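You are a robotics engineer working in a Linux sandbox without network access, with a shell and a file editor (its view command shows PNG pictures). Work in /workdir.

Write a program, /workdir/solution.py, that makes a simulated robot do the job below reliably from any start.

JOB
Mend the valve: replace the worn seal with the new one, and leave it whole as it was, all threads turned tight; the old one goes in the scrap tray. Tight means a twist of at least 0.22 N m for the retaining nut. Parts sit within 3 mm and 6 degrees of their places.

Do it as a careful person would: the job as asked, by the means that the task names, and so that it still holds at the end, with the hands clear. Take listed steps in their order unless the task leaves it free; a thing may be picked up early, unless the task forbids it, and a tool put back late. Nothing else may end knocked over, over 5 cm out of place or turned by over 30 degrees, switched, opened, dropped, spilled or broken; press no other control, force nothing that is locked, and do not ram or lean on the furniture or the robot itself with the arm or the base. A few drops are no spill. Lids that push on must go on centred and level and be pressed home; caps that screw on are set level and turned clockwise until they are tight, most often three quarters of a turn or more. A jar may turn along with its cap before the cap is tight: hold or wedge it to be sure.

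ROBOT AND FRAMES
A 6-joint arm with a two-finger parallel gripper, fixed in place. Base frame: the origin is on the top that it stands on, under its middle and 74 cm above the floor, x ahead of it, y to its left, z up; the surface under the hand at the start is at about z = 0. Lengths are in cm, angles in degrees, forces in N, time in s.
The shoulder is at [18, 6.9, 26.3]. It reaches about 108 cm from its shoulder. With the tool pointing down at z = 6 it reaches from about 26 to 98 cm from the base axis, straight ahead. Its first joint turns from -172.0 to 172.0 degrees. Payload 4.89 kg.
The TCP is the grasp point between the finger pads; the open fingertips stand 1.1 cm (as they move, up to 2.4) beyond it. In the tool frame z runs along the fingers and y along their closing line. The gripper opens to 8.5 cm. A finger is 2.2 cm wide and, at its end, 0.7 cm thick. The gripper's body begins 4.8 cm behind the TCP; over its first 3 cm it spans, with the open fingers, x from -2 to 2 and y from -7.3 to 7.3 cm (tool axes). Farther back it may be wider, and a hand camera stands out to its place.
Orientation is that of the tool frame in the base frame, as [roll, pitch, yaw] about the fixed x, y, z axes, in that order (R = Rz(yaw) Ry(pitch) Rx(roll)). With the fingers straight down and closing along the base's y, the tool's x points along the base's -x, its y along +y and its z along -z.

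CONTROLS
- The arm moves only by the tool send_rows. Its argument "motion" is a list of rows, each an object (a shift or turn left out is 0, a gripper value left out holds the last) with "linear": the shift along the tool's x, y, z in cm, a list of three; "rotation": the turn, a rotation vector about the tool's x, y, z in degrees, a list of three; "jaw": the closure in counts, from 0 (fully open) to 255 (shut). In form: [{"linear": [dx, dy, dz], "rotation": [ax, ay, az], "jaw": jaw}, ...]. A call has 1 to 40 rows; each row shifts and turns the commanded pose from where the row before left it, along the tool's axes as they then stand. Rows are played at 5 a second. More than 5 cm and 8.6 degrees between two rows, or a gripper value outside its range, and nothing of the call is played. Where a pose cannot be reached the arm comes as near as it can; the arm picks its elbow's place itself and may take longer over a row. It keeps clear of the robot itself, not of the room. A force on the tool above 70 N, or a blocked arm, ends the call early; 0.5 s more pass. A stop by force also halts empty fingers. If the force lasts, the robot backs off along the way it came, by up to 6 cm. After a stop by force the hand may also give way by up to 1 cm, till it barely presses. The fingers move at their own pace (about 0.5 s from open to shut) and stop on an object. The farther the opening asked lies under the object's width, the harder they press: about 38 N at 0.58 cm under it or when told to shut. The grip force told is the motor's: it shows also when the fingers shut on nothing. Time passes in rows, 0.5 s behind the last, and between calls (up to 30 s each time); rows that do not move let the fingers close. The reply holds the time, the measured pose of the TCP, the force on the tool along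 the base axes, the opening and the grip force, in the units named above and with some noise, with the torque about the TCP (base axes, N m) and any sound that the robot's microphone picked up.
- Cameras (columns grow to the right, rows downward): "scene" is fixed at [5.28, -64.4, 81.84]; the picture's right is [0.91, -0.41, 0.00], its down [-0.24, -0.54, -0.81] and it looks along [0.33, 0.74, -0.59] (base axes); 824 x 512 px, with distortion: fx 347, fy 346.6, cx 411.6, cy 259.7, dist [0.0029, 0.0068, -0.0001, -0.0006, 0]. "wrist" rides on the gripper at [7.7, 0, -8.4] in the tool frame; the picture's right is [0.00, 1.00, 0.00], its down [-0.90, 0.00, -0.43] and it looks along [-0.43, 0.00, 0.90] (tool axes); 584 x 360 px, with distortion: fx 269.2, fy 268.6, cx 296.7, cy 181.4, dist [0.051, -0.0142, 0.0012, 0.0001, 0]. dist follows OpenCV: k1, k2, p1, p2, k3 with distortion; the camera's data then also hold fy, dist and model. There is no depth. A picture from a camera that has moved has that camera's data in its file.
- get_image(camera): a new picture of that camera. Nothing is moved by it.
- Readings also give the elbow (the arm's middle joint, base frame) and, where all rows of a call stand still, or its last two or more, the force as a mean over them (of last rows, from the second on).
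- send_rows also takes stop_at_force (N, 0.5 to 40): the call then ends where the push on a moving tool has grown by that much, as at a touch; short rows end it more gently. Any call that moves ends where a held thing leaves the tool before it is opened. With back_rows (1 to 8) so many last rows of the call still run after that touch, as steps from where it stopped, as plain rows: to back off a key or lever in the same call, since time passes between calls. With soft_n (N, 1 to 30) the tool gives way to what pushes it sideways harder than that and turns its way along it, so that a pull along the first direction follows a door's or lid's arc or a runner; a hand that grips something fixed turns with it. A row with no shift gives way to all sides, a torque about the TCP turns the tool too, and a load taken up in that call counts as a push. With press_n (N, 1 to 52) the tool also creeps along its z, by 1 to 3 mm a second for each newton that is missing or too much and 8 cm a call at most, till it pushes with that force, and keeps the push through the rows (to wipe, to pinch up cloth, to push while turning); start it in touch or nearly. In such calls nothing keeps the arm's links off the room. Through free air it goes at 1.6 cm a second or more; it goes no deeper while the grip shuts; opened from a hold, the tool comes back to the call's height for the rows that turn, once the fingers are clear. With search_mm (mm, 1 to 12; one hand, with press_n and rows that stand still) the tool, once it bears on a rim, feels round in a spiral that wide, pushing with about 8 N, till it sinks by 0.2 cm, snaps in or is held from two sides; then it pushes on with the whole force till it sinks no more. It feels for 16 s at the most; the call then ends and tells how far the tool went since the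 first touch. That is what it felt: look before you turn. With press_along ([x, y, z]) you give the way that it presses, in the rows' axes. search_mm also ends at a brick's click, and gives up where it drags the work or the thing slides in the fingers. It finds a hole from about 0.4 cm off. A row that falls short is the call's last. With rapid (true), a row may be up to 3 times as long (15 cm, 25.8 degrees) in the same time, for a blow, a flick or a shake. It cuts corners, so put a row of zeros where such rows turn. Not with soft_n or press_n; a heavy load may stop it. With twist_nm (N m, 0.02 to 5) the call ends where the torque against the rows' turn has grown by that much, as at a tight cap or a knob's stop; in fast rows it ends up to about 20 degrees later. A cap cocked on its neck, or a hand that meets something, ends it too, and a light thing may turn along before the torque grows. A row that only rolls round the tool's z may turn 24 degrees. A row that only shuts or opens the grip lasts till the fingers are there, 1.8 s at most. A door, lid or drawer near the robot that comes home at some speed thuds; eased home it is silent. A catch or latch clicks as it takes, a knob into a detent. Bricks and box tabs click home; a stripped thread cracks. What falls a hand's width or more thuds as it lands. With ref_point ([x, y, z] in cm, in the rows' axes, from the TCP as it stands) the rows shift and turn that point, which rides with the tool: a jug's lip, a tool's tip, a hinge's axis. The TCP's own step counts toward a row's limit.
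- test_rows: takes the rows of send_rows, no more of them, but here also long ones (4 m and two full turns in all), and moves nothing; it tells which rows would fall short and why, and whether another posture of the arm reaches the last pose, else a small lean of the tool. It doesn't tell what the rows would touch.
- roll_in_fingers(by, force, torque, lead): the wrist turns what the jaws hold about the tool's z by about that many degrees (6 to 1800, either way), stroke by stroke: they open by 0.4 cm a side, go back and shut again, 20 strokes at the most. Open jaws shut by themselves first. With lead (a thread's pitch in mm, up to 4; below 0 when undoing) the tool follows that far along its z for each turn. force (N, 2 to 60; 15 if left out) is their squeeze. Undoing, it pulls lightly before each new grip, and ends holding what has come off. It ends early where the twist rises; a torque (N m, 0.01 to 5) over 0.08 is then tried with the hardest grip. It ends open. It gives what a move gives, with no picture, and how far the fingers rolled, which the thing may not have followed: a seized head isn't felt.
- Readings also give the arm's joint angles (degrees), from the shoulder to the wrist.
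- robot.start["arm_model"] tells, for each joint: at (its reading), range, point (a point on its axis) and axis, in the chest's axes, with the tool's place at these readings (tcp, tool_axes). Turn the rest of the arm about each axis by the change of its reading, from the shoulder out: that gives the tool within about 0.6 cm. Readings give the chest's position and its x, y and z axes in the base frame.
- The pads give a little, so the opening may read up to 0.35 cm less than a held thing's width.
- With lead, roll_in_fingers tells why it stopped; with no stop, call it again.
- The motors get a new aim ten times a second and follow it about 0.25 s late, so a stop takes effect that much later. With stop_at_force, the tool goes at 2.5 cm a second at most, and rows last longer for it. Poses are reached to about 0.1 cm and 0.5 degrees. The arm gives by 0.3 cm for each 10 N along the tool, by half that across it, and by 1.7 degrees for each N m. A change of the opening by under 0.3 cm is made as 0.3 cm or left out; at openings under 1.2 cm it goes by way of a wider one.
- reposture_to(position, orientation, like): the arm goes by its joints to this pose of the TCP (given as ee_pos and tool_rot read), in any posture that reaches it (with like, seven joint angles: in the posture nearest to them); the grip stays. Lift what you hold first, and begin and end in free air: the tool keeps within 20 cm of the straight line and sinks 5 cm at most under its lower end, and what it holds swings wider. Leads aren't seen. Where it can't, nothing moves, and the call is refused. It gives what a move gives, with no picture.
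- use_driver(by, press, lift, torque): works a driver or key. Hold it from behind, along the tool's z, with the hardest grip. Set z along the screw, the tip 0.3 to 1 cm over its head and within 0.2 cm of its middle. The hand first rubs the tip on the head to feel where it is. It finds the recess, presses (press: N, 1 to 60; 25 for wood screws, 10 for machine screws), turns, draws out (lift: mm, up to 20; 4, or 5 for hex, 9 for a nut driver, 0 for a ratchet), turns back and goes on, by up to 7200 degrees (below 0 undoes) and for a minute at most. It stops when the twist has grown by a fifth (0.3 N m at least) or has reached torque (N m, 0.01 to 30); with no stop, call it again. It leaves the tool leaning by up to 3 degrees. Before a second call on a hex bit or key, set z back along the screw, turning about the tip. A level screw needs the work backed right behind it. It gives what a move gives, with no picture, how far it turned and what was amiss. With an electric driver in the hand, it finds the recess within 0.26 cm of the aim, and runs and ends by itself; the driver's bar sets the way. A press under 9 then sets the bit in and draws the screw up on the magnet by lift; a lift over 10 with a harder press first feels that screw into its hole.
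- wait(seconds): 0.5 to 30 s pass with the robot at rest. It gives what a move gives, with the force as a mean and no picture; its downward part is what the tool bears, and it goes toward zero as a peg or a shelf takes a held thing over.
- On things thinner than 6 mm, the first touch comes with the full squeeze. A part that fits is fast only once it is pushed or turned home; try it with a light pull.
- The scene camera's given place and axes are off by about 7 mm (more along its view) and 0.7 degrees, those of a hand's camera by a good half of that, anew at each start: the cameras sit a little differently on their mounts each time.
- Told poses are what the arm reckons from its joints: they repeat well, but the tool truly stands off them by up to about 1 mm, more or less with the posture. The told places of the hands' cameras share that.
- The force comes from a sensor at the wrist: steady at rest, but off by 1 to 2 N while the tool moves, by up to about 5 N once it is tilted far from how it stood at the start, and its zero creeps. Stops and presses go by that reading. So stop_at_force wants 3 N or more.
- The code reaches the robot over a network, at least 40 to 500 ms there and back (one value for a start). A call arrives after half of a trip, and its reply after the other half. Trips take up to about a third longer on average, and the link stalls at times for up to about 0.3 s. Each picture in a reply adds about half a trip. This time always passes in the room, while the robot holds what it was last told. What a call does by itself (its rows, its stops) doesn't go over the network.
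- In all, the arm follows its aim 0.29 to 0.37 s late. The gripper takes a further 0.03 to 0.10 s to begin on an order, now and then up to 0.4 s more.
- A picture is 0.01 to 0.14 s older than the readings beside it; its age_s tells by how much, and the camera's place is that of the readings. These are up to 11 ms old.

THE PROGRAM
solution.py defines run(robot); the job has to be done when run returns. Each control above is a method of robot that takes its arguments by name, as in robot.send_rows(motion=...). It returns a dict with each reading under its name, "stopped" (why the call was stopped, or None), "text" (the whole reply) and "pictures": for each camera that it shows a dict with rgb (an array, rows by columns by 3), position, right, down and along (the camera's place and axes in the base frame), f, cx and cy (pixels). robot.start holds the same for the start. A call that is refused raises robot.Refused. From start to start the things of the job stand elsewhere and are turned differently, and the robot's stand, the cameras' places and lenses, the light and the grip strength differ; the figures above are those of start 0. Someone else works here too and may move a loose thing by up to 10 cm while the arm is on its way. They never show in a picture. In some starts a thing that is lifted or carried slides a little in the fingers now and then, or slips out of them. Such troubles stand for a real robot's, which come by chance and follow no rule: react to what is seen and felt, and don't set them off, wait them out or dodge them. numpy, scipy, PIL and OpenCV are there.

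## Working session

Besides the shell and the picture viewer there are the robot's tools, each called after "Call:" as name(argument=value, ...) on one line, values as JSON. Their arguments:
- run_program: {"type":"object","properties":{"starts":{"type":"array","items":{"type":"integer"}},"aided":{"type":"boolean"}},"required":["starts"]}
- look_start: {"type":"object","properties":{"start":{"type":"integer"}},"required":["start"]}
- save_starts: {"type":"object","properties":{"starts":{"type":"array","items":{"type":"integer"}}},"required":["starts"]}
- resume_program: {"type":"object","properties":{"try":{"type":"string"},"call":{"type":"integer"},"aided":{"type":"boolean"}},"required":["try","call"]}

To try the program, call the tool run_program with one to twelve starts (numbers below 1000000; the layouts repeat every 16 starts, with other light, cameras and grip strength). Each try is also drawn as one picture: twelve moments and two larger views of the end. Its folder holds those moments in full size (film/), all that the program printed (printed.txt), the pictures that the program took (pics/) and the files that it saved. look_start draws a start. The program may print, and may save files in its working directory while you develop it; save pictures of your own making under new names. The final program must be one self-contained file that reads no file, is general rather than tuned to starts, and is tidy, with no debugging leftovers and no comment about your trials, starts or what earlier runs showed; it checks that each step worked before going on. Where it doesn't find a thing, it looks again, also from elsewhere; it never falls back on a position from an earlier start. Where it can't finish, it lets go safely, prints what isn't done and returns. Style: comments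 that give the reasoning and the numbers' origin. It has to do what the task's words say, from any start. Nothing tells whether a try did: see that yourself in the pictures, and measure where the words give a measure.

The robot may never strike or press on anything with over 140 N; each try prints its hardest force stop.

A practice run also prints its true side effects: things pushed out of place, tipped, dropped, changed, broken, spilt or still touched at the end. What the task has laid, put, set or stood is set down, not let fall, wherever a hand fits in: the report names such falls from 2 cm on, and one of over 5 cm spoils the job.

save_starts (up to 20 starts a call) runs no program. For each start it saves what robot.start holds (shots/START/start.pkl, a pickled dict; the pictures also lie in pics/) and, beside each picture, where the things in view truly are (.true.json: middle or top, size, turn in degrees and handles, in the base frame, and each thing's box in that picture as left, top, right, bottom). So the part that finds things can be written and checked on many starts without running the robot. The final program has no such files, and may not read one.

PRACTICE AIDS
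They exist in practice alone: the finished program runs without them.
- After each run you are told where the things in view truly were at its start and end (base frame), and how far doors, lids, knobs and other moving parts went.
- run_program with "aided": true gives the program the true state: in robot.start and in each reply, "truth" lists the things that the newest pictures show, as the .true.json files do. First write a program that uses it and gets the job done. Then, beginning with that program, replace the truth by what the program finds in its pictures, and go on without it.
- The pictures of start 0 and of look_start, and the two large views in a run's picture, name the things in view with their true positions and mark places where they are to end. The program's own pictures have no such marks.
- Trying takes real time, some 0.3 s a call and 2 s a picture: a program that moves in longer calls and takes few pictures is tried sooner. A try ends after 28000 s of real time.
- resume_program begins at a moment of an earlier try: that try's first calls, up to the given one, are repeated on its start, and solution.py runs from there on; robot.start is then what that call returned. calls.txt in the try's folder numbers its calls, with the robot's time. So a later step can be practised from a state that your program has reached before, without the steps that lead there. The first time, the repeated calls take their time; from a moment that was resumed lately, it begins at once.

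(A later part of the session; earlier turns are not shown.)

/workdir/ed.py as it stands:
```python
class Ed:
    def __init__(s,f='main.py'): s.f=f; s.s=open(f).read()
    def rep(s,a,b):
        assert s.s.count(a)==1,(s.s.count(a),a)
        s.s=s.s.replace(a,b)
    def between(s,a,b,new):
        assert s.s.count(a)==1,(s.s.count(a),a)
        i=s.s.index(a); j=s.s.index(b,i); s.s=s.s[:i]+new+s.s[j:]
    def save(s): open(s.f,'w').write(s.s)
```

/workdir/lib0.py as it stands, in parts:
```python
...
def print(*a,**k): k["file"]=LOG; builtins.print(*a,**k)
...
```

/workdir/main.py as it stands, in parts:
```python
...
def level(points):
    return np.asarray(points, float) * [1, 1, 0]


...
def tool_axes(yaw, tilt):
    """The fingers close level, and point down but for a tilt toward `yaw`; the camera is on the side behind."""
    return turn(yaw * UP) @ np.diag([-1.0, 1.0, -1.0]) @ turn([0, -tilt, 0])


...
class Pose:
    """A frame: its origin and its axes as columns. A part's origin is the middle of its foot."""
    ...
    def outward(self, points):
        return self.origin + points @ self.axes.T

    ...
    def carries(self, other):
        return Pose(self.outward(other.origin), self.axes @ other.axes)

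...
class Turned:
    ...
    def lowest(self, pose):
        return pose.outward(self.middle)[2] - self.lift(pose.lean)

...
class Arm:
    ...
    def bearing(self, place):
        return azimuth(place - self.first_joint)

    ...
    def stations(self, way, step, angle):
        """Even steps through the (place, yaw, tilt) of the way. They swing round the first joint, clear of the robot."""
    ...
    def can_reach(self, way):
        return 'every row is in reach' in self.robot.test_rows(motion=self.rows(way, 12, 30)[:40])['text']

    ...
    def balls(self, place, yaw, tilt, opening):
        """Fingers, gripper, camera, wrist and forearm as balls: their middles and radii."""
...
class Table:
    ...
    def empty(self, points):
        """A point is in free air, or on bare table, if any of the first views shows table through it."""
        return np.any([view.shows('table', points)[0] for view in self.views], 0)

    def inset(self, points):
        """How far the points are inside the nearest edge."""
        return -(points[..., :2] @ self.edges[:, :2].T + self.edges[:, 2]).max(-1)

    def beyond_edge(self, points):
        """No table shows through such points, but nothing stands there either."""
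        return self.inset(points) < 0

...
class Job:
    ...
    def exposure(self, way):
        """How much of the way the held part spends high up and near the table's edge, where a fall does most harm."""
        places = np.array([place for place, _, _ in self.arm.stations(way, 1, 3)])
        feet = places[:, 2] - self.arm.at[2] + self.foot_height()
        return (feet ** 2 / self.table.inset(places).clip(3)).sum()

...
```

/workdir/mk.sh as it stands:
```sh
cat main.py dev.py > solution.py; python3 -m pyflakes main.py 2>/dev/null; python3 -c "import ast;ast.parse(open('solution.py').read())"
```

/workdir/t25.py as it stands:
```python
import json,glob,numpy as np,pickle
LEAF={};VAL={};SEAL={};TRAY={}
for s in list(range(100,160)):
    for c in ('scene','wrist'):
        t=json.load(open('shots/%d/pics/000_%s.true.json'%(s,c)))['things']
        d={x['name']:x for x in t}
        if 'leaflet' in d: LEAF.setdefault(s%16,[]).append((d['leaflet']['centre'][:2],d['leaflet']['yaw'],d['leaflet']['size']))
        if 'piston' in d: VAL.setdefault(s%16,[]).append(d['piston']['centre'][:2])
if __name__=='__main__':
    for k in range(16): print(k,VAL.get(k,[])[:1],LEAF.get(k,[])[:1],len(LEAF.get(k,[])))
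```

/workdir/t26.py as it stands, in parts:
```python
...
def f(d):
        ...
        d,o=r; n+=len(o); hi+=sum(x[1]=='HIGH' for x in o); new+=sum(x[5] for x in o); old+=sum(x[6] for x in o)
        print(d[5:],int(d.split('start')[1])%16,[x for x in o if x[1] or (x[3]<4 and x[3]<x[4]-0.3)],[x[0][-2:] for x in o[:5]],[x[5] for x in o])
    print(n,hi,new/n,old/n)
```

```bash
cd /workdir; cat > t29.py <<'E'
from t26 import *
import t26
LOG=[]
def passable(self, way):
    arm, table, shape = self.arm, self.table, self.hold.part.shape
    gaps, unseen,who = [], [],[]
    for place, yaw, tilt in [(arm.at, arm.yaw, arm.tilt), *arm.stations(way, 2, 8)]:
        held = M.Pose(place, M.tool_axes(yaw, tilt)).carries(self.hold.pose)
        middles, radii = arm.balls(place, yaw, tilt, arm.opening)
        middles, radii = np.vstack([middles, held.outward(shape.middle)]), np.append(radii, shape.radius)
        over_stem = shape.lowest(held) > M.STEM_TOP + 1.5
        gaps.append(np.inf if over_stem else table.gaps(middles, radii, self.hold.part).min())
        u=table.unseen(middles, radii) * (middles[:, 2] - radii < 28)
        unseen.append(u.sum()); who.append([(int(k),round(float(u[k]),1),int(middles[k,2]),int(table.inset(middles[k]))) for k in np.where(u>0.2)[0]])
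    ok=min(gaps) > min(2, gaps[0], gaps[-1]) - 0.3 and max(unseen) < max(unseen[0], unseen[-1]) + 0.5
    LOG.append('%s exp %d gap %.1f unseen %.1f ends %.1f %.1f reach %s %s'%(ok,self.exposure(way),min(gaps),max(unseen),unseen[0],unseen[-1],arm.can_reach(way),who[int(np.argmax(unseen))]))
    return ok
M.Job.passable=passable
oc=M.Job.carry
def carry(s,*g):
    LOG.clear(); a=s.arm; h='%s from %s turned %d to %s turned %d'%(s.hold.part.name,(a.at-s.table.valve).round(),a.yaw-a.bearing(a.at),(g[0]-s.table.valve).round(),g[1]-a.bearing(g[0])); oc(s,*g)
    if len(LOG)>26: print(h); print('\n'.join('   '+l[:200] for l in LOG[:5]))
M.Job.carry=carry
for d in sys.argv[1:]: f(d)
E
python3 t29.py runs/034_start66 runs/034_start75 runs/034_start102
```

```text
piston from [-0. -0. 26.] turned 65 to [  2. -22.  12.] turned 115
   False exp 214 gap -5.8 unseen 4.0 ends 0.0 0.2 reach True [(0, 0.6, 11, 34), (1, 0.3, 13, 32), (4, 0.8, 11, 33), (5, 0.4, 13, 31), (11, 0.5, 29, 16), (20, 0.8, 11, 33)]
   False exp 287 gap -1.2 unseen 2.0 ends 0.0 0.2 reach True [(9, 0.5, 27, 12), (10, 0.5, 30, 8), (13, 0.3, 22, 9), (14, 0.3, 27, 16)]
   False exp 333 gap -5.6 unseen 3.4 ends 0.0 0.2 reach True [(0, 0.4, 11, 33), (1, 0.3, 13, 31), (4, 0.7, 11, 34), (5, 0.6, 13, 32), (11, 0.5, 29, 16), (20, 0.6, 11, 33)]
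   False exp 395 gap 0.1 unseen 1.7 ends 0.0 0.2 reach True [(2, 0.2, 15, 33), (11, 0.3, 29, 18), (16, 0.8, 31, 9)]
   False exp 395 gap 1.9 unseen 0.8 ends 0.0 0.2 reach True [(10, 0.3, 25, 12), (11, 0.4, 29, 8)]
worn seal from [-1.  0. 25.] turned -15 to [35. -0. 12.] turned -15
   False exp 223 gap -5.8 unseen 4.6 ends 0.2 0.1 reach True [(0, 0.7, 10, 36), (1, 0.5, 13, 36), (2, 0.3, 14, 37), (4, 0.8, 10, 31), (5, 0.5, 13, 31), (6, 0.4, 14, 30), (20, 0.7, 9, 33)]
   False exp 238 gap -5.7 unseen 4.9 ends 0.2 0.1 reach True [(0, 0.7, 12, 35), (1, 0.7, 14, 36), (2, 0.2, 16, 37), (4, 0.8, 12, 31), (5, 0.3, 14, 31), (11, 0.2, 31, 28), (17, 0.5, 30, 18), (20, 0.8, 11,
   False exp 322 gap -2.2 unseen 0.9 ends 0.2 0.1 reach True [(15, 0.3, 32, 28), (16, 0.2, 32, 22)]
   False exp 360 gap -1.6 unseen 4.0 ends 0.2 0.1 reach True [(0, 0.3, 14, 37), (1, 0.3, 16, 39), (2, 0.7, 18, 38), (3, 0.7, 20, 37), (8, 0.5, 21, 41), (9, 0.3, 24, 41), (10, 0.3, 28, 40), (11, 0.3, 32, 
   False exp 360 gap -2.1 unseen 4.3 ends 0.2 0.1 reach True [(0, 0.3, 14, 37), (1, 0.3, 16, 39), (2, 0.7, 18, 38), (3, 0.7, 20, 37), (8, 0.3, 21, 41), (9, 0.3, 24, 40), (10, 0.4, 28, 40), (11, 0.5, 32, 
new seal from [18. -3.  3.] turned 25 to [-1.  0. 25.] turned -15
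   False exp 177 gap -5.8 unseen 5.5 ends 0.7 0.2 reach True [(0, 0.7, 10, 35), (1, 0.8, 13, 35), (2, 0.5, 14, 36), (3, 0.2, 16, 37), (4, 0.8, 10, 31), (5, 0.7, 13, 30), (6, 0.3, 14, 29), (20, 0.8, 9, 33
   False exp 192 gap -2.6 unseen 1.2 ends 0.7 0.2 reach True [(3, 0.2, 26, 37), (15, 0.5, 32, 26), (16, 0.2, 32, 18)]
   False exp 317 gap -4.3 unseen 2.9 ends 0.7 0.2 reach True [(0, 0.3, 12, 38), (3, 0.3, 18, 40), (12, 0.8, 14, 34), (13, 0.4, 18, 34), (17, 0.2, 31, 19)]
   False exp 317 gap -2.8 unseen 4.0 ends 0.7 0.2 reach True [(0, 0.3, 14, 37), (1, 0.3, 16, 39), (2, 0.7, 18, 38), (3, 0.7, 20, 37), (8, 0.5, 21, 41), (9, 0.3, 24, 41), (10, 0.3, 28, 40), (11, 0.3, 32, 
   False exp 327 gap -0.6 unseen 0.8 ends 0.7 0.2 reach True [(12, 0.2, 13, 27), (17, 0.3, 30, 14)]
piston from [  2. -22.   3.] turned 115 to [ 0. -0. 26.] turned 85
   False exp 222 gap -5.8 unseen 4.1 ends 0.2 0.0 reach True [(0, 0.4, 11, 33), (1, 0.4, 13, 31), (4, 0.8, 11, 34), (5, 0.7, 13, 32), (11, 0.4, 29, 16), (20, 0.8, 11, 33)]
   False exp 237 gap -5.8 unseen 3.7 ends 0.2 0.0 reach True [(0, 0.4, 11, 33), (1, 0.3, 13, 31), (4, 0.8, 11, 34), (5, 0.5, 13, 32), (11, 0.5, 29, 16), (20, 0.7, 11, 33)]
   False exp 295 gap -1.2 unseen 1.6 ends 0.2 0.0 reach True [(3, 0.2, 21, 14), (9, 0.4, 26, 10), (10, 0.3, 29, 7), (14, 0.4, 27, 15)]
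   False exp 402 gap 5.0 unseen 0.9 ends 0.2 0.0 reach True [(10, 0.4, 25, 11), (11, 0.4, 29, 7)]
   False exp 402 gap 4.4 unseen 0.8 ends 0.2 0.0 reach True [(10, 0.3, 25, 11), (11, 0.4, 29, 7)]
float from [ 20. -18.   2.] turned 75 to [-0. -0. 25.] turned 35
   False exp 223 gap -5.8 unseen 4.7 ends 1.2 0.0 reach True [(0, 0.8, 10, 35), (1, 0.9, 12, 33), (2, 0.4, 14, 33), (4, 0.2, 10, 31), (5, 0.4, 12, 29), (11, 0.2, 28, 19), (16, 0.5, 25, 11), (20, 0.8, 10,
   False exp 310 gap -1.7 unseen 2.6 ends 1.2 0.0 reach True [(6, 0.2, 16, 16), (7, 0.3, 18, 15), (9, 0.3, 22, 12), (10, 0.3, 26, 9), (11, 0.3, 30, 5), (15, 0.8, 31, 9)]
   False exp 328 gap -5.6 unseen 4.1 ends 1.2 0.0 reach True [(0, 0.5, 10, 34), (1, 0.4, 12, 33), (4, 0.7, 10, 32), (5, 0.5, 12, 31), (11, 0.2, 28, 16), (16, 0.4, 29, 9), (20, 0.7, 10, 33)]
   False exp 367 gap 0.6 unseen 2.2 ends 1.2 0.0 reach True [(9, 0.3, 20, 14), (10, 0.3, 24, 11), (11, 0.3, 28, 7), (15, 0.5, 29, 11), (16, 0.2, 29, 0)]
   False exp 367 gap -2.6 unseen 2.2 ends 1.2 0.0 reach True [(7, 0.2, 15, 15), (9, 0.2, 20, 12), (10, 0.4, 24, 9), (14, 0.3, 21, 17), (15, 0.4, 29, 9)]
float from [-0. -0. 25.] turned 55 to [  4. -18.  11.] turned 95
   False exp 217 gap -5.8 unseen 2.6 ends 0.0 0.2 reach True [(0, 0.5, 14, 31), (1, 0.4, 16, 30), (4, 0.3, 14, 28), (5, 0.3, 16, 27), (11, 0.3, 32, 14), (15, 0.2, 32, 19), (20, 0.4, 14, 30)]
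   False exp 275 gap -2.4 unseen 1.2 ends 0.0 0.2 reach True [(10, 0.7, 29, 7), (13, 0.3, 21, 8)]
   False exp 317 gap -5.7 unseen 2.8 ends 0.0 0.2 reach True [(0, 0.6, 14, 30), (1, 0.3, 16, 29), (4, 0.2, 14, 30), (5, 0.2, 16, 28), (11, 0.7, 32, 12), (20, 0.5, 14, 30)]
   False exp 409 gap -5.5 unseen 5.1 ends 0.0 0.2 reach True [(0, 1.0, 23, 32), (1, 1.0, 25, 34), (2, 0.7, 27, 35), (3, 0.6, 29, 36), (4, 0.5, 23, 35), (5, 0.3, 25, 37), (8, 0.3, 30, 37), (20, 0.7, 24, 3
   False exp 409 gap -4.9 unseen 4.3 ends 0.0 0.2 reach True [(0, 1.0, 23, 33), (1, 0.6, 25, 35), (2, 0.3, 27, 37), (3, 0.2, 29, 38), (4, 0.8, 23, 34), (5, 0.4, 25, 36), (20, 0.7, 24, 34)]
new seal from [13.  7.  3.] turned -25 to [-0. -1. 25.] turned 45
   False exp 186 gap -2.9 unseen 1.2 ends 1.2 0.0 reach True [(3, 0.2, 16, 35), (10, 0.3, 24, 38), (11, 0.4, 29, 37)]
   False exp 202 gap -5.8 unseen 4.2 ends 1.2 0.0 reach True [(0, 0.7, 10, 32), (1, 0.8, 13, 31), (2, 0.4, 14, 30), (3, 0.2, 16, 30), (4, 0.3, 10, 29), (5, 0.4, 13, 27), (8, 0.2, 17, 26), (11, 0.2, 29, 1
   False exp 352 gap -1.2 unseen 2.4 ends 1.2 0.0 reach True [(0, 0.4, 24, 34), (1, 0.2, 26, 36), (2, 0.5, 28, 36), (3, 0.3, 29, 35), (4, 0.3, 24, 37), (20, 0.4, 23, 36)]
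   False exp 368 gap -3.2 unseen 2.4 ends 1.2 0.0 reach True [(0, 0.5, 18, 34), (1, 0.3, 20, 36), (2, 0.3, 22, 36), (3, 0.3, 24, 37), (16, 0.4, 32, 16), (20, 0.3, 17, 36)]
   False exp 371 gap -3.3 unseen 1.6 ends 1.2 0.0 reach False [(11, 0.4, 32, 22), (15, 0.7, 31, 16), (16, 0.4, 31, 7)]
float from [  4. -18.   2.] turned 95 to [-0. -0. 25.] turned 55
   False exp 227 gap -5.8 unseen 2.6 ends 0.2 0.0 reach True [(0, 0.5, 14, 31), (1, 0.4, 16, 30), (4, 0.3, 14, 28), (5, 0.3, 16, 27), (11, 0.3, 32, 14), (15, 0.2, 32, 19), (20, 0.4, 14, 30)]
   False exp 285 gap -2.4 unseen 1.2 ends 0.2 0.0 reach True [(9, 0.2, 25, 9), (10, 0.3, 28, 5), (11, 0.3, 32, 1), (13, 0.2, 20, 6)]
   False exp 327 gap -5.7 unseen 2.8 ends 0.2 0.0 reach True [(0, 0.6, 14, 30), (1, 0.3, 16, 29), (4, 0.2, 14, 30), (5, 0.2, 16, 28), (11, 0.7, 32, 12), (20, 0.5, 14, 30)]
   False exp 418 gap -4.9 unseen 4.3 ends 0.2 0.0 reach True [(0, 1.0, 23, 33), (1, 0.6, 25, 35), (2, 0.3, 27, 37), (3, 0.2, 29, 38), (4, 0.8, 23, 34), (5, 0.4, 25, 36), (20, 0.7, 24, 34)]
   False exp 418 gap -5.5 unseen 5.1 ends 0.2 0.0 reach True [(0, 1.0, 23, 32), (1, 1.0, 25, 34), (2, 0.7, 27, 35), (3, 0.6, 29, 36), (4, 0.5, 23, 35), (5, 0.3, 25, 37), (8, 0.3, 30, 37), (20, 0.7, 24, 3
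float from [-0.  0. 25.] turned -134 to [14. -6. 11.] turned -24
   False exp 243 gap -5.8 unseen 4.3 ends 0.0 1.2 reach True [(0, 0.6, 10, 28), (1, 0.3, 12, 29), (4, 1.0, 10, 30), (5, 0.6, 12, 32), (6, 0.2, 14, 34), (11, 0.3, 28, 26), (20, 1.0, 10, 29)]
   False exp 323 gap -2.4 unseen 1.2 ends 0.0 1.2 reach True [(16, 0.3, 22, 12), (17, 0.7, 29, 12)]
   False exp 398 gap -4.9 unseen 4.0 ends 0.0 1.2 reach True [(9, 0.4, 20, 24), (10, 0.7, 24, 20), (11, 0.9, 28, 16), (12, 1.0, 12, 20), (13, 0.8, 15, 22)]
   False exp 402 gap -5.0 unseen 4.2 ends 0.0 1.2 reach True [(0, 0.9, 10, 30), (1, 0.5, 12, 31), (4, 0.6, 10, 27), (5, 0.5, 12, 29), (8, 0.2, 17, 34), (20, 0.8, 10, 29)]
   False exp 417 gap -3.9 unseen 1.5 ends 0.0 1.2 reach True [(12, 0.8, 12, 28), (13, 0.3, 15, 27)]
worn seal from [-1. -0. 25.] turned -44 to [25. 14. 12.] turned -65
   False exp 228 gap -5.8 unseen 5.5 ends 0.1 0.7 reach True [(0, 0.8, 10, 31), (1, 0.4, 13, 32), (4, 0.9, 10, 27), (5, 0.6, 13, 28), (6, 0.2, 14, 27), (15, 0.2, 23, 29), (16, 0.3, 23, 21), (17, 0.7, 30,
   False exp 318 gap -2.5 unseen 0.9 ends 0.1 0.7 reach True [(4, 0.3, 11, 20), (20, 0.5, 10, 21)]
   False exp 384 gap -2.0 unseen 1.3 ends 0.1 0.7 reach True [(4, 0.5, 10, 20), (5, 0.2, 13, 22), (20, 0.5, 9, 21)]
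   False exp 384 gap 0.7 unseen 1.3 ends 0.1 0.7 reach True [(4, 0.4, 10, 20), (5, 0.2, 13, 22), (20, 0.5, 9, 21)]
   False exp 389 gap -2.2 unseen 1.5 ends 0.1 0.7 reach True [(4, 0.6, 10, 20), (5, 0.2, 13, 22), (20, 0.5, 9, 22)]
```

```bash
cd /workdir; python3 - <<'E'
from ed import Ed
e=Ed('t26.py')
e.rep("[x[5] for x in o])","[x[5] for x in o],min(x[3] for x in o))")
e.save()
E
python3 t26.py 034 | awk '{print $1,$NF}' | tr '\n' ';'; echo; python3 - <<'E'
from ed import Ed
e=Ed()
e.rep('''        """For each ball, the share of its surroundings that was not seen to be empty."""''','''        """For each ball, the share of its surroundings that is neither seen to be empty nor over bare table."""''')
e.rep("return (~self.empty(probes) & ~self.beyond_edge(probes)).mean(1)","return 1 - (self.empty(probes) | self.empty(level(probes)) | self.beyond_edge(probes)).mean(1)")
e.save()
E
python3 t26.py 034
```

```text
034_start102 5.1;034_start118 4.3;034_start64 9.8;034_start66 9.3;034_start68 9.6;034_start69 4.5;034_start71 6.4;034_start74 3.6;034_start75 10.6;034_start77 7.9;034_start78 3.4;034_start88 99;120 959.6666666666666;
034_start102 6 [] ['30', '15', '16', '11', '20'] [330, 479, 383, 466, 849, 342, 511, 440, 490, 344] 13.6
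034_start118 6 [] ['30', '16', '12', '19', '21'] [312, 451, 474, 392, 793, 401, 404, 484, 462, 325] 13.0
034_start64 0 [] ['27', '18', '15', '15', '25'] [344, 375, 480, 393, 434, 462, 405, 448, 387, 357] 8.3
034_start66 2 [] ['18', '18', '18', '32', '14'] [374, 380, 352, 335, 379, 380, 308, 363, 390, 385] 9.0
034_start68 4 [] ['16', '16', '12', '20', '17'] [372, 493, 428, 360, 390, 327, 372, 438, 504, 384] 10.5
034_start69 5 [] ['18', '17', '28', '12', '16'] [386, 464, 326, 434, 409, 371, 427, 337, 476, 398] 5.6
034_start71 7 [] ['24', '16', '14', '29', '18'] [338, 406, 390, 323, 403, 347, 337, 469, 418, 351] 6.6
034_start74 10 [] ['15', '14', '16', '26', '27'] [436, 481, 378, 362, 360, 385, 376, 406, 492, 447] 4.4
034_start75 11 [] ['20', '16', '31', '12', '20'] [425, 407, 369, 442, 365, 329, 452, 384, 419, 520] 11.5
034_start77 13 [] ['19', '14', '15', '26', '22'] [360, 452, 405, 338, 387, 361, 397, 397, 516, 373] 7.4
034_start78 14 [] ['21', '11', '11', '15', '20'] [352, 513, 436, 389, 443, 467, 401, 485, 523, 364] 3.4
034_start88 8 [] ['24', '31', '30', '19', '23'] [316, 296, 282, 357, 320, 308, 361, 303, 306, 326] 99
120 0 404.25 887.6833333333333
```

```bash
cd /workdir; sh mk.sh; cp main.py main_v7.py; python3 -c "import ast;ast.parse(open('solution.py').read())" && echo ok
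```

```text
ok
```

Call:
run_program(starts=[68,71,75,54,70,90,65,67,89,76,79,85], aided=true)

```text
start 68: the program ran to its end; ended at 995 s after 348 calls; force stops 0; side effects: none; picture: runs/036_start68/film.png
truly, at the start (base frame, cm): new seal middle [62.9, 2.4, 0.8], turned -66.0 degrees; piston middle [50.0, -3.2, 9.2], turned 0.0 degrees; float middle [50.0, -3.2, 13.6], turned 0.0 degrees; retaining nut middle [50.0, -3.2, 16.7], turned 0.0 degrees; flush button middle [50.0, -3.2, 20.0], turned 0.0 degrees; worn seal middle [50.0, -3.2, 5.8], turned 0.0 degrees; valve scrap top [75.2, -15.3, 0.4], turned -7.0 degrees
truly, at the end (base frame, cm): new seal middle [50.0, -3.2, 5.8], turned -68.0 degrees; piston middle [50.0, -3.3, 9.2], turned 30.0 degrees; float middle [50.0, -3.3, 13.6], turned 30.0 degrees; retaining nut middle [50.0, -3.2, 16.7], turned 63.0 degrees; flush button middle [50.0, -3.2, 20.0], turned 0.0 degrees; worn seal middle [75.2, -15.2, 1.2], turned 0.0 degrees; valve scrap top [75.2, -15.3, 0.4], turned -7.0 degrees
new seal: it does not sit in its place; trying again
The valve is whole on its new seal, the nut is tight, and the worn seal lies in the scrap tray.

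start 71: the program ran to its end; ended at 663 s after 277 calls; force stops 1, the hardest at 83 N; side effects: none; picture: runs/036_start71/film.png
truly, at the start (base frame, cm): new seal middle [76.1, 5.3, 0.8], turned -74.0 degrees; piston middle [60.0, 6.8, 9.2], turned 0.0 degrees; float middle [60.0, 6.8, 13.6], turned 0.0 degrees; retaining nut middle [60.0, 6.8, 16.7], turned 0.0 degrees; flush button middle [60.0, 6.8, 20.0], turned 0.0 degrees; worn seal middle [60.0, 6.8, 5.8], turned 0.0 degrees; valve scrap top [91.0, 9.0, 0.4], turned -148.0 degrees
truly, at the end (base frame, cm): new seal middle [60.0, 6.7, 18.1], turned -94.0 degrees; piston middle [40.0, 12.9, 2.6], turned 13.0 degrees; float middle [70.0, -9.2, 1.8], turned -16.0 degrees; retaining nut middle [54.0, -7.2, 1.4], turned 41.0 degrees; flush button middle [42.0, 2.7, 1.3], turned -2.0 degrees; worn seal middle [91.1, 9.0, 1.2], turned -6.0 degrees; valve scrap top [91.0, 9.0, 0.4], turned -148.0 degrees; leaflet middle [61.1, 31.0, 13.3], turned 2.0 degrees
new seal: it does not sit in its place; trying again
Stopped: the new seal is nowhere to be seen. Not done: put on the new seal; put on the piston; put on the float; screw the retaining nut on tight; put on the flush button.

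start 75: the program ran to its end; ended at 857 s after 278 calls; force stops 0; side effects: none; picture: runs/036_start75/film.png
truly, at the start (base frame, cm): new seal middle [69.0, 13.8, 0.8], turned -11.0 degrees; piston middle [55.0, 6.8, 9.2], turned 0.0 degrees; float middle [55.0, 6.8, 13.6], turned 0.0 degrees; retaining nut middle [55.0, 6.8, 16.7], turned 0.0 degrees; flush button middle [55.0, 6.8, 20.0], turned 0.0 degrees; worn seal middle [55.0, 6.8, 5.8], turned 0.0 degrees; valve scrap top [84.2, 6.5, 0.4], turned -30.0 degrees
truly, at the end (base frame, cm): new seal middle [55.0, 6.8, 5.8], turned -15.0 degrees; piston middle [55.0, 6.9, 9.2], turned 20.0 degrees; float middle [55.0, 6.8, 13.6], turned -1.0 degrees; retaining nut middle [55.0, 6.8, 16.8], turned 62.0 degrees; flush button middle [55.0, 6.8, 20.0], turned 0.0 degrees; worn seal middle [84.2, 6.4, 1.2], turned -4.0 degrees; valve scrap top [84.2, 6.5, 0.4], turned -30.0 degrees
The valve is whole on its new seal, the nut is tight, and the worn seal lies in the scrap tray.

start 54: the program ran to its end; ended at 2853 s after 1241 calls; force stops 0; side effects: none; picture: runs/036_start54/film.png
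truly, at the start (base frame, cm): new seal middle [29.4, 52.2, 0.8], turned 117.0 degrees; piston middle [23.5, 40.2, 9.2], turned 45.0 degrees; float middle [23.5, 40.2, 13.6], turned 45.0 degrees; retaining nut middle [23.5, 40.2, 16.7], turned 45.0 degrees; flush button middle [23.5, 40.2, 20.0], turned 45.0 degrees; worn seal middle [23.5, 40.2, 5.8], turned 45.0 degrees; valve scrap top [49.7, 53.5, 0.4], turned 50.0 degrees
truly, at the end (base frame, cm): new seal middle [23.5, 40.1, 5.8], turned 117.0 degrees; piston middle [23.5, 40.2, 9.2], turned 45.0 degrees; float middle [23.5, 40.2, 13.6], turned 55.0 degrees; retaining nut middle [23.5, 40.2, 16.7], turned 159.0 degrees; flush button middle [23.5, 40.2, 20.0], turned -98.0 degrees; worn seal middle [49.8, 53.5, 1.2], turned 45.0 degrees; valve scrap top [49.7, 53.5, 0.4], turned 50.0 degrees
flush button: it slipped out of the fingers; trying again
flush button: the fingers did not close on it; trying again
flush button: the fingers did not close on it; trying again
flush button: the fingers did not close on it; trying again
flush button: the fingers did not close on it; trying again
The valve is whole on its new seal, the nut is tight, and the worn seal lies in the scrap tray.

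start 70: the program ran to its end; ended at 934 s after 373 calls; force stops 0; side effects: none; picture: runs/036_start70/film.png
truly, at the start (base frame, cm): new seal middle [29.4, 52.2, 0.8], turned 117.0 degrees; piston middle [23.5, 40.2, 9.2], turned 45.0 degrees; float middle [23.5, 40.2, 13.6], turned 45.0 degrees; retaining nut middle [23.5, 40.2, 16.7], turned 45.0 degrees; flush button middle [23.5, 40.2, 20.0], turned 45.0 degrees; worn seal middle [23.5, 40.2, 5.8], turned 45.0 degrees; valve scrap top [49.7, 53.5, 0.4], turned 50.0 degrees; leaflet middle [4.0, 64.8, 13.3], turned 30.0 degrees
truly, at the end (base frame, cm): new seal middle [23.5, 40.1, 5.8], turned 124.0 degrees; piston middle [23.4, 40.3, 9.2], turned 45.0 degrees; float middle [23.5, 40.2, 13.6], turned 86.0 degrees; retaining nut middle [23.5, 40.2, 16.8], turned 90.0 degrees; flush button middle [23.5, 40.2, 20.0], turned 54.0 degrees; worn seal middle [49.5, 53.6, 1.2], turned 70.0 degrees; valve scrap top [49.7, 53.5, 0.4], turned 50.0 degrees
new seal: the fingers are empty; trying again
The valve is whole on its new seal, the nut is tight, and the worn seal lies in the scrap tray.

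start 90: the program ran to its end; ended at 829 s after 289 calls; force stops 0; side effects: none; picture: runs/036_start90/film.png
truly, at the start (base frame, cm): new seal middle [48.6, -40.3, 0.8], turned 173.0 degrees; piston middle [40.2, -30.5, 9.2], turned -45.0 degrees; float middle [40.2, -30.5, 13.6], turned -45.0 degrees; retaining nut middle [40.2, -30.5, 16.7], turned -45.0 degrees; flush button middle [40.2, -30.5, 20.0], turned -45.0 degrees; worn seal middle [40.2, -30.5, 5.8], turned -45.0 degrees; valve scrap top [62.6, -51.2, 0.4], turned -67.0 degrees
truly, at the end (base frame, cm): new seal middle [40.2, -30.6, 5.8], turned 137.0 degrees; piston middle [40.2, -30.5, 9.2], turned -25.0 degrees; float middle [40.2, -30.7, 13.6], turned -44.0 degrees; retaining nut middle [40.2, -30.5, 16.8], turned 23.0 degrees; flush button middle [40.2, -30.5, 20.0], turned -25.0 degrees; worn seal middle [62.5, -51.3, 1.2], turned 5.0 degrees; valve scrap top [62.6, -51.2, 0.4], turned -67.0 degrees
The valve is whole on its new seal, the nut is tight, and the worn seal lies in the scrap tray.

start 65: the program ran to its end; ended at 848 s after 279 calls; force stops 0; side effects: none; picture: runs/036_start65/film.png
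truly, at the start (base frame, cm): new seal middle [72.7, 1.6, 0.8], turned 11.0 degrees; piston middle [55.0, 6.8, 9.2], turned 0.0 degrees; float middle [55.0, 6.8, 13.6], turned 0.0 degrees; retaining nut middle [55.0, 6.8, 16.7], turned 0.0 degrees; flush button middle [55.0, 6.8, 20.0], turned 0.0 degrees; worn seal middle [55.0, 6.8, 5.8], turned 0.0 degrees; valve scrap top [85.0, 13.6, 0.4], turned -25.0 degrees; leaflet middle [62.9, 35.8, 13.3], turned -2.0 degrees
truly, at the end (base frame, cm): new seal middle [55.0, 6.8, 5.8], turned -2.0 degrees; piston middle [55.0, 6.8, 9.2], turned 20.0 degrees; float middle [55.0, 6.8, 13.6], turned -10.0 degrees; retaining nut middle [55.0, 6.8, 16.8], turned 62.0 degrees; flush button middle [55.0, 6.8, 20.0], turned 1.0 degrees; worn seal middle [85.1, 13.5, 1.2], turned 61.0 degrees; valve scrap top [85.0, 13.6, 0.4], turned -25.0 degrees
The valve is whole on its new seal, the nut is tight, and the worn seal lies in the scrap tray.

start 67: the program ran to its end; ended at 883 s after 289 calls; force stops 0; side effects: none; picture: runs/036_start67/film.png
truly, at the start (base frame, cm): new seal middle [76.8, 4.2, 0.8], turned -28.0 degrees; piston middle [55.0, -3.2, 9.2], turned 0.0 degrees; float middle [55.0, -3.2, 13.6], turned 0.0 degrees; retaining nut middle [55.0, -3.2, 16.7], turned 0.0 degrees; flush button middle [55.0, -3.2, 20.0], turned 0.0 degrees; worn seal middle [55.0, -3.2, 5.8], turned 0.0 degrees; valve scrap top [83.3, -13.2, 0.4], turned 5.0 degrees
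truly, at the end (base frame, cm): new seal middle [55.0, -3.2, 5.8], turned -15.0 degrees; piston middle [55.0, -3.2, 9.2], turned 60.0 degrees; float middle [55.0, -3.1, 13.6], turned 21.0 degrees; retaining nut middle [55.0, -3.2, 16.7], turned 62.0 degrees; flush button middle [55.0, -3.2, 20.0], turned -4.0 degrees; worn seal middle [83.1, -13.3, 1.2], turned -26.0 degrees; valve scrap top [83.3, -13.3, 0.4], turned 5.0 degrees
The valve is whole on its new seal, the nut is tight, and the worn seal lies in the scrap tray.

start 89: the program ran to its end; ended at 835 s after 275 calls; force stops 0; side effects: none; picture: runs/036_start89/film.png
truly, at the start (base frame, cm): new seal middle [77.9, -1.6, 0.8], turned 90.0 degrees; piston middle [50.0, 6.8, 9.2], turned 0.0 degrees; float middle [50.0, 6.8, 13.6], turned 0.0 degrees; retaining nut middle [50.0, 6.8, 16.7], turned 0.0 degrees; flush button middle [50.0, 6.8, 20.0], turned 0.0 degrees; worn seal middle [50.0, 6.8, 5.8], turned 0.0 degrees; valve scrap top [67.6, 11.2, 0.4], turned -132.0 degrees; leaflet middle [54.1, 41.1, 13.3], turned -4.0 degrees
truly, at the end (base frame, cm): new seal middle [50.0, 6.7, 5.8], turned 90.0 degrees; piston middle [50.0, 6.8, 9.2], turned 43.0 degrees; float middle [50.1, 6.8, 13.6], turned 9.0 degrees; retaining nut middle [50.0, 6.8, 16.8], turned 47.0 degrees; flush button middle [50.0, 6.8, 20.0], turned 10.0 degrees; worn seal middle [67.5, 11.2, 1.2], turned 41.0 degrees; valve scrap top [67.6, 11.2, 0.4], turned -132.0 degrees
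The valve is whole on its new seal, the nut is tight, and the worn seal lies in the scrap tray.

start 76: the program ran to its end; ended at 1129 s after 442 calls; force stops 0; side effects: none; picture: runs/036_start76/film.png
truly, at the start (base frame, cm): new seal middle [75.6, -2.1, 0.8], turned 150.0 degrees; piston middle [60.0, -8.2, 9.2], turned 0.0 degrees; float middle [60.0, -8.2, 13.6], turned 0.0 degrees; retaining nut middle [60.0, -8.2, 16.7], turned 0.0 degrees; flush button middle [60.0, -8.2, 20.0], turned 0.0 degrees; worn seal middle [60.0, -8.2, 5.8], turned 0.0 degrees; valve scrap top [78.8, -19.1, 0.4], turned -56.0 degrees; leaflet middle [64.9, 18.2, 13.3], turned -9.0 degrees
truly, at the end (base frame, cm): new seal middle [60.0, -8.2, 5.8], turned 142.0 degrees; piston middle [60.0, -8.2, 9.2], turned 47.0 degrees; float middle [60.0, -8.3, 13.6], turned 10.0 degrees; retaining nut middle [60.0, -8.2, 16.8], turned 54.0 degrees; flush button middle [44.0, -4.3, 1.3], turned 2.0 degrees; worn seal middle [78.7, -19.1, 1.2], turned 109.0 degrees; valve scrap top [78.9, -19.1, 0.4], turned -56.0 degrees; leaflet middle [64.9, 18.2, 13.3], turned -9.0 degrees
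retaining nut: it is not on the stem; trying again
Stopped: the retaining nut is nowhere to be seen. Not done: screw the retaining nut on tight; put on the flush button.

start 79: the program ran to its end; ended at 1020 s after 319 calls; force stops 0; side effects: none; picture: runs/036_start79/film.png
truly, at the start (base frame, cm): new seal middle [72.8, 0.3, 0.8], turned -104.0 degrees; piston middle [55.0, 1.8, 9.2], turned 0.0 degrees; float middle [55.0, 1.8, 13.6], turned 0.0 degrees; retaining nut middle [55.0, 1.8, 16.7], turned 0.0 degrees; flush button middle [55.0, 1.8, 20.0], turned 0.0 degrees; worn seal middle [55.0, 1.8, 5.8], turned 0.0 degrees; valve scrap top [90.3, -2.1, 0.4], turned -21.0 degrees
truly, at the end (base frame, cm): new seal middle [55.0, 1.8, 5.8], turned -145.0 degrees; piston middle [55.0, 1.8, 9.2], turned 32.0 degrees; float middle [55.1, 1.8, 13.6], turned 6.0 degrees; retaining nut middle [55.0, 1.8, 16.8], turned 58.0 degrees; flush button middle [55.0, 1.8, 20.0], turned 10.0 degrees; worn seal middle [90.3, -2.0, 1.2], turned 28.0 degrees; valve scrap top [90.3, -2.1, 0.4], turned -21.0 degrees
retaining nut: it slipped out of the fingers; trying again
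The valve is whole on its new seal, the nut is tight, and the worn seal lies in the scrap tray.

start 85: the program ran to its end; ended at 874 s after 309 calls; force stops 0; side effects: none; picture: runs/036_start85/film.png
truly, at the start (base frame, cm): new seal middle [67.9, -8.6, 0.8], turned -121.0 degrees; piston middle [50.0, -3.2, 9.2], turned 0.0 degrees; float middle [50.0, -3.2, 13.6], turned 0.0 degrees; retaining nut middle [50.0, -3.2, 16.7], turned 0.0 degrees; flush button middle [50.0, -3.2, 20.0], turned 0.0 degrees; worn seal middle [50.0, -3.2, 5.8], turned 0.0 degrees; valve scrap top [83.8, -6.3, 0.4], turned -2.0 degrees
truly, at the end (base frame, cm): new seal middle [50.0, -3.2, 5.8], turned -137.0 degrees; piston middle [50.1, -3.2, 9.2], turned -3.0 degrees; float middle [50.0, -3.1, 13.6], turned -6.0 degrees; retaining nut middle [50.0, -3.2, 16.8], turned 91.0 degrees; flush button middle [50.0, -3.2, 20.0], turned -1.0 degrees; worn seal middle [83.7, -6.3, 1.2], turned -3.0 degrees; valve scrap top [83.8, -6.3, 0.4], turned -2.0 degrees
float: it is no longer where it was seen; trying again
The valve is whole on its new seal, the nut is tight, and the worn seal lies in the scrap tray.
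```

```bash
cd /workdir; n=$(grep -n "===== new seal" runs/036_start71/log.txt | cut -d: -f1); sed -n "$n,+48p" runs/036_start71/log.txt | grep -v " test " | cut -c1-200; echo;  n=$(grep -n "===== new seal" runs/036_start68/log.txt | cut -d: -f1); sed -n "$n,+62p" runs/036_start68/log.txt | grep -v " test " | cut -c1-200 | tail -n +8
```

```text
===== new seal put_on
124 locate/jaws 417.4 [88.7, 3.39, 30.03] F [-1.0, 0.3, -0.4] Tz 0.02 w 8.53   
126 look_at/look_from 419.6 [73.39, -0.03, 29.95] F [-1.4, -0.2, -0.7] Tz 0.02 w 8.53   
127 look ['look_from', 'look']
## locate new seal [76.01, 5.3, 0.0] ([-0.09, 0.0, 0.0], 'lean', 0.0, 0)
## yaw 105 crowd 1.3
130 take_standing/travel 424.9 [77.29, 1.7, 9.96] F [-3.1, 0.0, 1.3] Tz -0.28 w 8.53   
131 look ['take_standing', 'look']
132 take_standing/jaws 426.6 [77.29, 1.7, 9.96] F [-3.1, -0.0, 1.2] Tz -0.28 w 5.6   
133 take_standing/go 430.6 [76.31, 4.62, 2.99] F [-3.2, -0.6, 1.4] Tz -0.33 w 5.6   
## grip new seal ([-0.08, 0.03, 0.0], 'lean', 0.0, 0)
134 grip/jaws 432.4 [76.32, 4.58, 3.05] F [-2.9, -0.5, 2.6] Tz -0.28 w 3.15   
135 take_standing/go 434.3 [76.31, 4.56, 10.04] F [-3.1, -1.0, -0.5] Tz -0.34 w 3.08 ([-0.3, 0.8, -2.5], 0)  
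136 look ['take_standing', 'look']
## hold new seal ([-0.0, 0.11, 0.05], 'lean', 2.0, 0)
## yaw 85 crowd 12.0
138 carry/go 436.2 [76.27, 4.59, 12.33] F [-3.1, -0.3, 0.5] Tz -0.33 w 3.08 ([-0.3, 0.8, -2.5], 0)  
140 put_on/carry 440.3 [59.99, 5.79, 25.45] F [-2.8, -0.1, 0.9] Tz -0.31 w 3.08 ([0.0, 0.8, -2.4], 1)  
## carry
141 look ['put_on', 'look']
## hold new seal ([-0.03, 0.2, -0.03], 'lean', 2.0, 1)
142 persist/put_on 442.0 [60.0, 5.87, 24.18] F [-2.6, -0.7, 1.3] Tz -0.27 w 3.08 ([0.0, 0.7, -2.5], 1)  
143 lower_to/shift 445.8 [60.03, 5.8, 22.17] F [-3.3, 0.0, 1.2] Tz -0.33 w 3.55 ([-0.0, 0.7, -2.5], 1)  
144 slide_on_seal/shift 449.5 [60.03, 5.83, 20.33] F [-5.6, 1.4, 20.2] Tz -0.21 w 3.55 ([-0.0, 0.8, -2.1], 18)  
145 slide_on_seal/jaws 450.9 [60.04, 5.84, 20.32] F [-6.4, 3.0, 20.6] Tz -0.21 w 3.55 ([-0.0, 0.9, -2.1], 18)  
146 slide_on_seal/shift 452.4 [60.06, 5.81, 20.17] F [-4.0, 2.9, 6.1] Tz -0.25 w 3.55 ([-0.1, 0.9, -2.1], 16)  stopped in row 5: the force on the tool passed its
147 slide_on_seal/shift 453.9 [60.06, 5.8, 20.17] F [-3.1, 1.9, 2.2] Tz -0.3 w 3.55 ([-0.1, 0.9, -2.1], 16)  stopped in row 4: the force on the tool changed by
148 put_on/jaws 455.4 [60.06, 5.8, 20.17] F [-3.2, 0.6, 1.7] Tz -0.32 w 5.67 ([-0.1, 0.9, -2.1], 16)  
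149 put_on/go 457.2 [60.28, 0.8, 23.16] F [-3.0, 0.5, 0.5] Tz -0.33 w 5.67   
## yaw 55 crowd 0.0
152 side_view/travel 460.2 [54.32, -4.93, 24.09] F [-1.5, 0.2, 1.1] Tz -0.12 w 5.67   
153 side_view/jaws 461.8 [54.32, -4.93, 24.09] F [-1.9, 0.3, 1.3] Tz -0.15 w 8.47   
154 look ['side_view', 'look']
## stemfit new seal 1 0.33 16.95
## yaw 25 crowd 0.0
157 side_view/travel 465.0 [49.25, -0.51, 24.03] F [-1.5, 1.1, 1.5] Tz -0.14 w 8.47   
158 side_view/jaws 466.4 [49.26, -0.52, 24.04] F [-1.8, 1.0, 1.5] Tz -0.12 w 8.47   
159 look ['side_view', 'look']
## stemfit new seal 2 0.37 16.94
## yaw 85 crowd 0.0
162 side_view/travel 470.4 [60.94, -6.19, 24.14] F [-2.0, -0.8, 1.4] Tz -0.15 w 8.47   
163 side_view/jaws 471.8 [60.94, -6.19, 24.13] F [-2.0, -0.9, 1.4] Tz -0.15 w 8.47   
164 look ['side_view', 'look']
## stemfit new seal 3 0.41 16.92
## height new seal 16.92 [16.5, 19.7]
PRINT new seal: it does not sit in its place; trying again
165 clear_hand/jaws 473.5 [60.94, -6.19, 24.13] F [-2.0, -0.9, 1.4] Tz -0.17 w 8.47   
166 clear_hand/shift 476.2 [60.95, -6.21, 27.99] F [-2.2, -0.6, 0.4] Tz -0.15 w 8.47   
## yaw 55 crowd 0.0

132 look ['take_standing', 'look']
133 take_standing/jaws 463.4 [63.4, -1.36, 9.97] F [0.4, -0.1, -1.3] Tz 0.08 w 5.67   
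134 take_standing/go 467.5 [63.06, 1.73, 3.0] F [0.5, -0.3, -1.1] Tz 0.08 w 5.67   
## grip new seal ([0.01, 0.17, 0.0], 'lean', 0.0, 0)
135 grip/jaws 469.2 [63.05, 1.71, 3.04] F [0.2, -0.3, 0.2] Tz 0.1 w 3.13   
136 take_standing/go 471.3 [62.99, 1.75, 9.93] F [0.8, -0.1, -2.0] Tz 0.1 w 3.13 ([-0.1, 0.8, -2.2], 0)  
137 look ['take_standing', 'look']
## hold new seal ([-0.02, 0.09, 0.03], 'lean', 0.0, 0)
## yaw 105 crowd 13.0
139 carry/go 473.4 [63.0, 1.73, 12.08] F [0.6, -0.2, -2.2] Tz 0.06 w 3.13 ([-0.1, 0.8, -2.3], 0)  
141 put_on/carry 477.1 [50.05, -3.89, 25.16] F [0.9, 0.0, -1.8] Tz 0.11 w 3.13 ([-0.0, 0.7, -2.3], 0)  
## carry
142 look ['put_on', 'look']
## hold new seal ([-0.1, 0.14, 0.06], 'lean', 0.0, 0)
143 persist/put_on 479.2 [50.16, -4.01, 23.88] F [0.9, 0.3, -1.5] Tz 0.13 w 3.13 ([-0.2, 0.7, -2.2], 0)  
144 lower_to/shift 482.5 [50.15, -3.98, 21.94] F [0.4, 0.1, -1.3] Tz 0.05 w 3.47 ([-0.1, 0.7, -2.2], 0)  
145 slide_on_seal/shift 486.4 [50.17, -3.96, 19.79] F [-1.4, 2.7, 15.6] Tz 0.09 w 3.47 ([-0.2, 0.8, -2.2], 7)  
146 slide_on_seal/jaws 487.9 [50.17, -3.96, 19.78] F [-1.4, 1.8, 14.1] Tz 0.07 w 3.47 ([-0.2, 0.8, -2.2], 7)  
147 slide_on_seal/shift 492.8 [50.13, -3.89, 9.5] F [-4.2, 6.9, 18.5] Tz 0.12 w 3.47 ([-0.1, 0.7, -2.2], 7)  
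148 slide_on_seal/shift 495.6 [50.15, -3.9, 8.18] F [-0.7, 2.4, 0.1] Tz 0.1 w 3.47 ([-0.1, 0.7, -2.2], 6)  stopped in row 10: the force on the tool changed b
149 put_on/jaws 497.3 [50.2, -3.99, 8.21] F [0.3, 0.4, -1.1] Tz 0.06 w 5.61 ([-0.2, 0.8, -2.2], 6)  
150 put_on/go 499.2 [51.19, -8.94, 11.22] F [0.8, 0.1, -1.5] Tz 0.09 w 5.61   
## yaw 75 crowd 0.0
153 side_view/travel 503.6 [45.32, -15.28, 24.03] F [1.1, -0.2, -1.9] Tz 0.1 w 5.61   
154 side_view/jaws 505.3 [45.31, -15.27, 24.03] F [0.8, -0.3, -2.1] Tz 0.08 w 8.49   
155 look ['side_view', 'look']
## stemfit new seal 1 0.46 5.47
## yaw 105 crowd 0.0
158 side_view/travel 509.3 [52.14, -15.93, 24.12] F [0.2, 0.2, -0.8] Tz 0.03 w 8.49   
159 side_view/jaws 510.8 [52.14, -15.93, 24.13] F [0.2, 0.0, -0.8] Tz 0.03 w 8.49   
160 look ['side_view', 'look']
## stemfit new seal 2 0.45 5.44
## yaw 135 crowd 0.3
163 side_view/travel 514.9 [58.17, -13.12, 24.06] F [0.0, 0.1, 0.9] Tz 0.03 w 8.49   
164 side_view/jaws 516.4 [58.16, -13.12, 24.06] F [-0.0, 0.2, 0.9] Tz 0.04 w 8.49   
165 look ['side_view', 'look']
## stemfit new seal 3 0.46 5.35
## height new seal 5.35 [4.9, 7.2]
PRINT new seal: it does not sit in its place; trying again
166 clear_hand/jaws 518.6 [58.16, -13.12, 24.06] F [-0.1, 0.2, 0.9] Tz 0.02 w 8.49   
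167 clear_hand/shift 521.5 [58.14, -13.12, 27.98] F [-0.1, 0.1, 0.1] Tz 0.02 w 8.49   
## yaw 75 crowd 0.0
170 side_view/travel 525.7 [45.41, -15.23, 24.14] F [0.5, -0.4, -2.2] Tz 0.05 w 8.49   
171 side_view/jaws 527.2 [45.41, -15.22, 24.14] F [0.6, -0.4, -2.1] Tz 0.05 w 8.49   
172 look ['side_view', 'look']
## stemfit new seal 1 0.46 5.44
## yaw 105 crowd 0.0
175 side_view/travel 531.3 [52.05, -15.91, 24.07] F [0.3, 0.1, -0.8] Tz 0.04 w 8.49   
176 side_view/jaws 532.8 [52.05, -15.91, 24.08] F [0.1, 0.2, -0.8] Tz 0.03 w 8.49   
177 look ['side_view', 'look']
## stemfit new seal 2 0.47 5.41
## yaw 135 crowd 0.3
180 side_view/travel 536.9 [58.16, -13.14, 24.03] F [0.2, 0.0, 0.6] Tz 0.02 w 8.49   
181 side_view/jaws 538.5 [58.16, -13.14, 24.04] F [0.2, 0.0, 0.8] Tz 0.02 w 8.49   
182 look ['side_view', 'look']
## stemfit new seal 3 0.46 5.36
```

```bash
cd /workdir; n=$(grep -n "===== retaining nut screw" runs/036_start76/log.txt | cut -d: -f1); sed -n "$n,+130p" runs/036_start76/log.txt | grep "stemfit\|height\|PRINT\|twist \|## yaw" | cut -c1-200
```

```text
## yaw -5 crowd 0.0
## yaw -15 crowd 0.7
## yaw 55 crowd 0.0
## stemfit retaining nut 1 0.73 16.49
## height retaining nut 16.49 [16.4, 19.1]
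231 screw_on/roll 756.9 [59.92, -8.21, 18.23] F [0.8, 0.0, 0.0] Tz 0.0 w 7.04  ['fingers rolled: 193.0'] the twist at the wrist rose to the torque asked fo
## twist 0.6
## yaw 55 crowd 0.0
## stemfit retaining nut 1 0.33 17.81
## height retaining nut None [15.4, 18.1]
## yaw 55 crowd 0.0
## stemfit retaining nut 1 0.35 15.73
## height retaining nut None [15.4, 18.1]
PRINT retaining nut: it is not on the stem; trying again
## yaw 55 crowd 0.0
## stemfit retaining nut 1 0.32 17.82
## height retaining nut None [15.4, 18.1]
```

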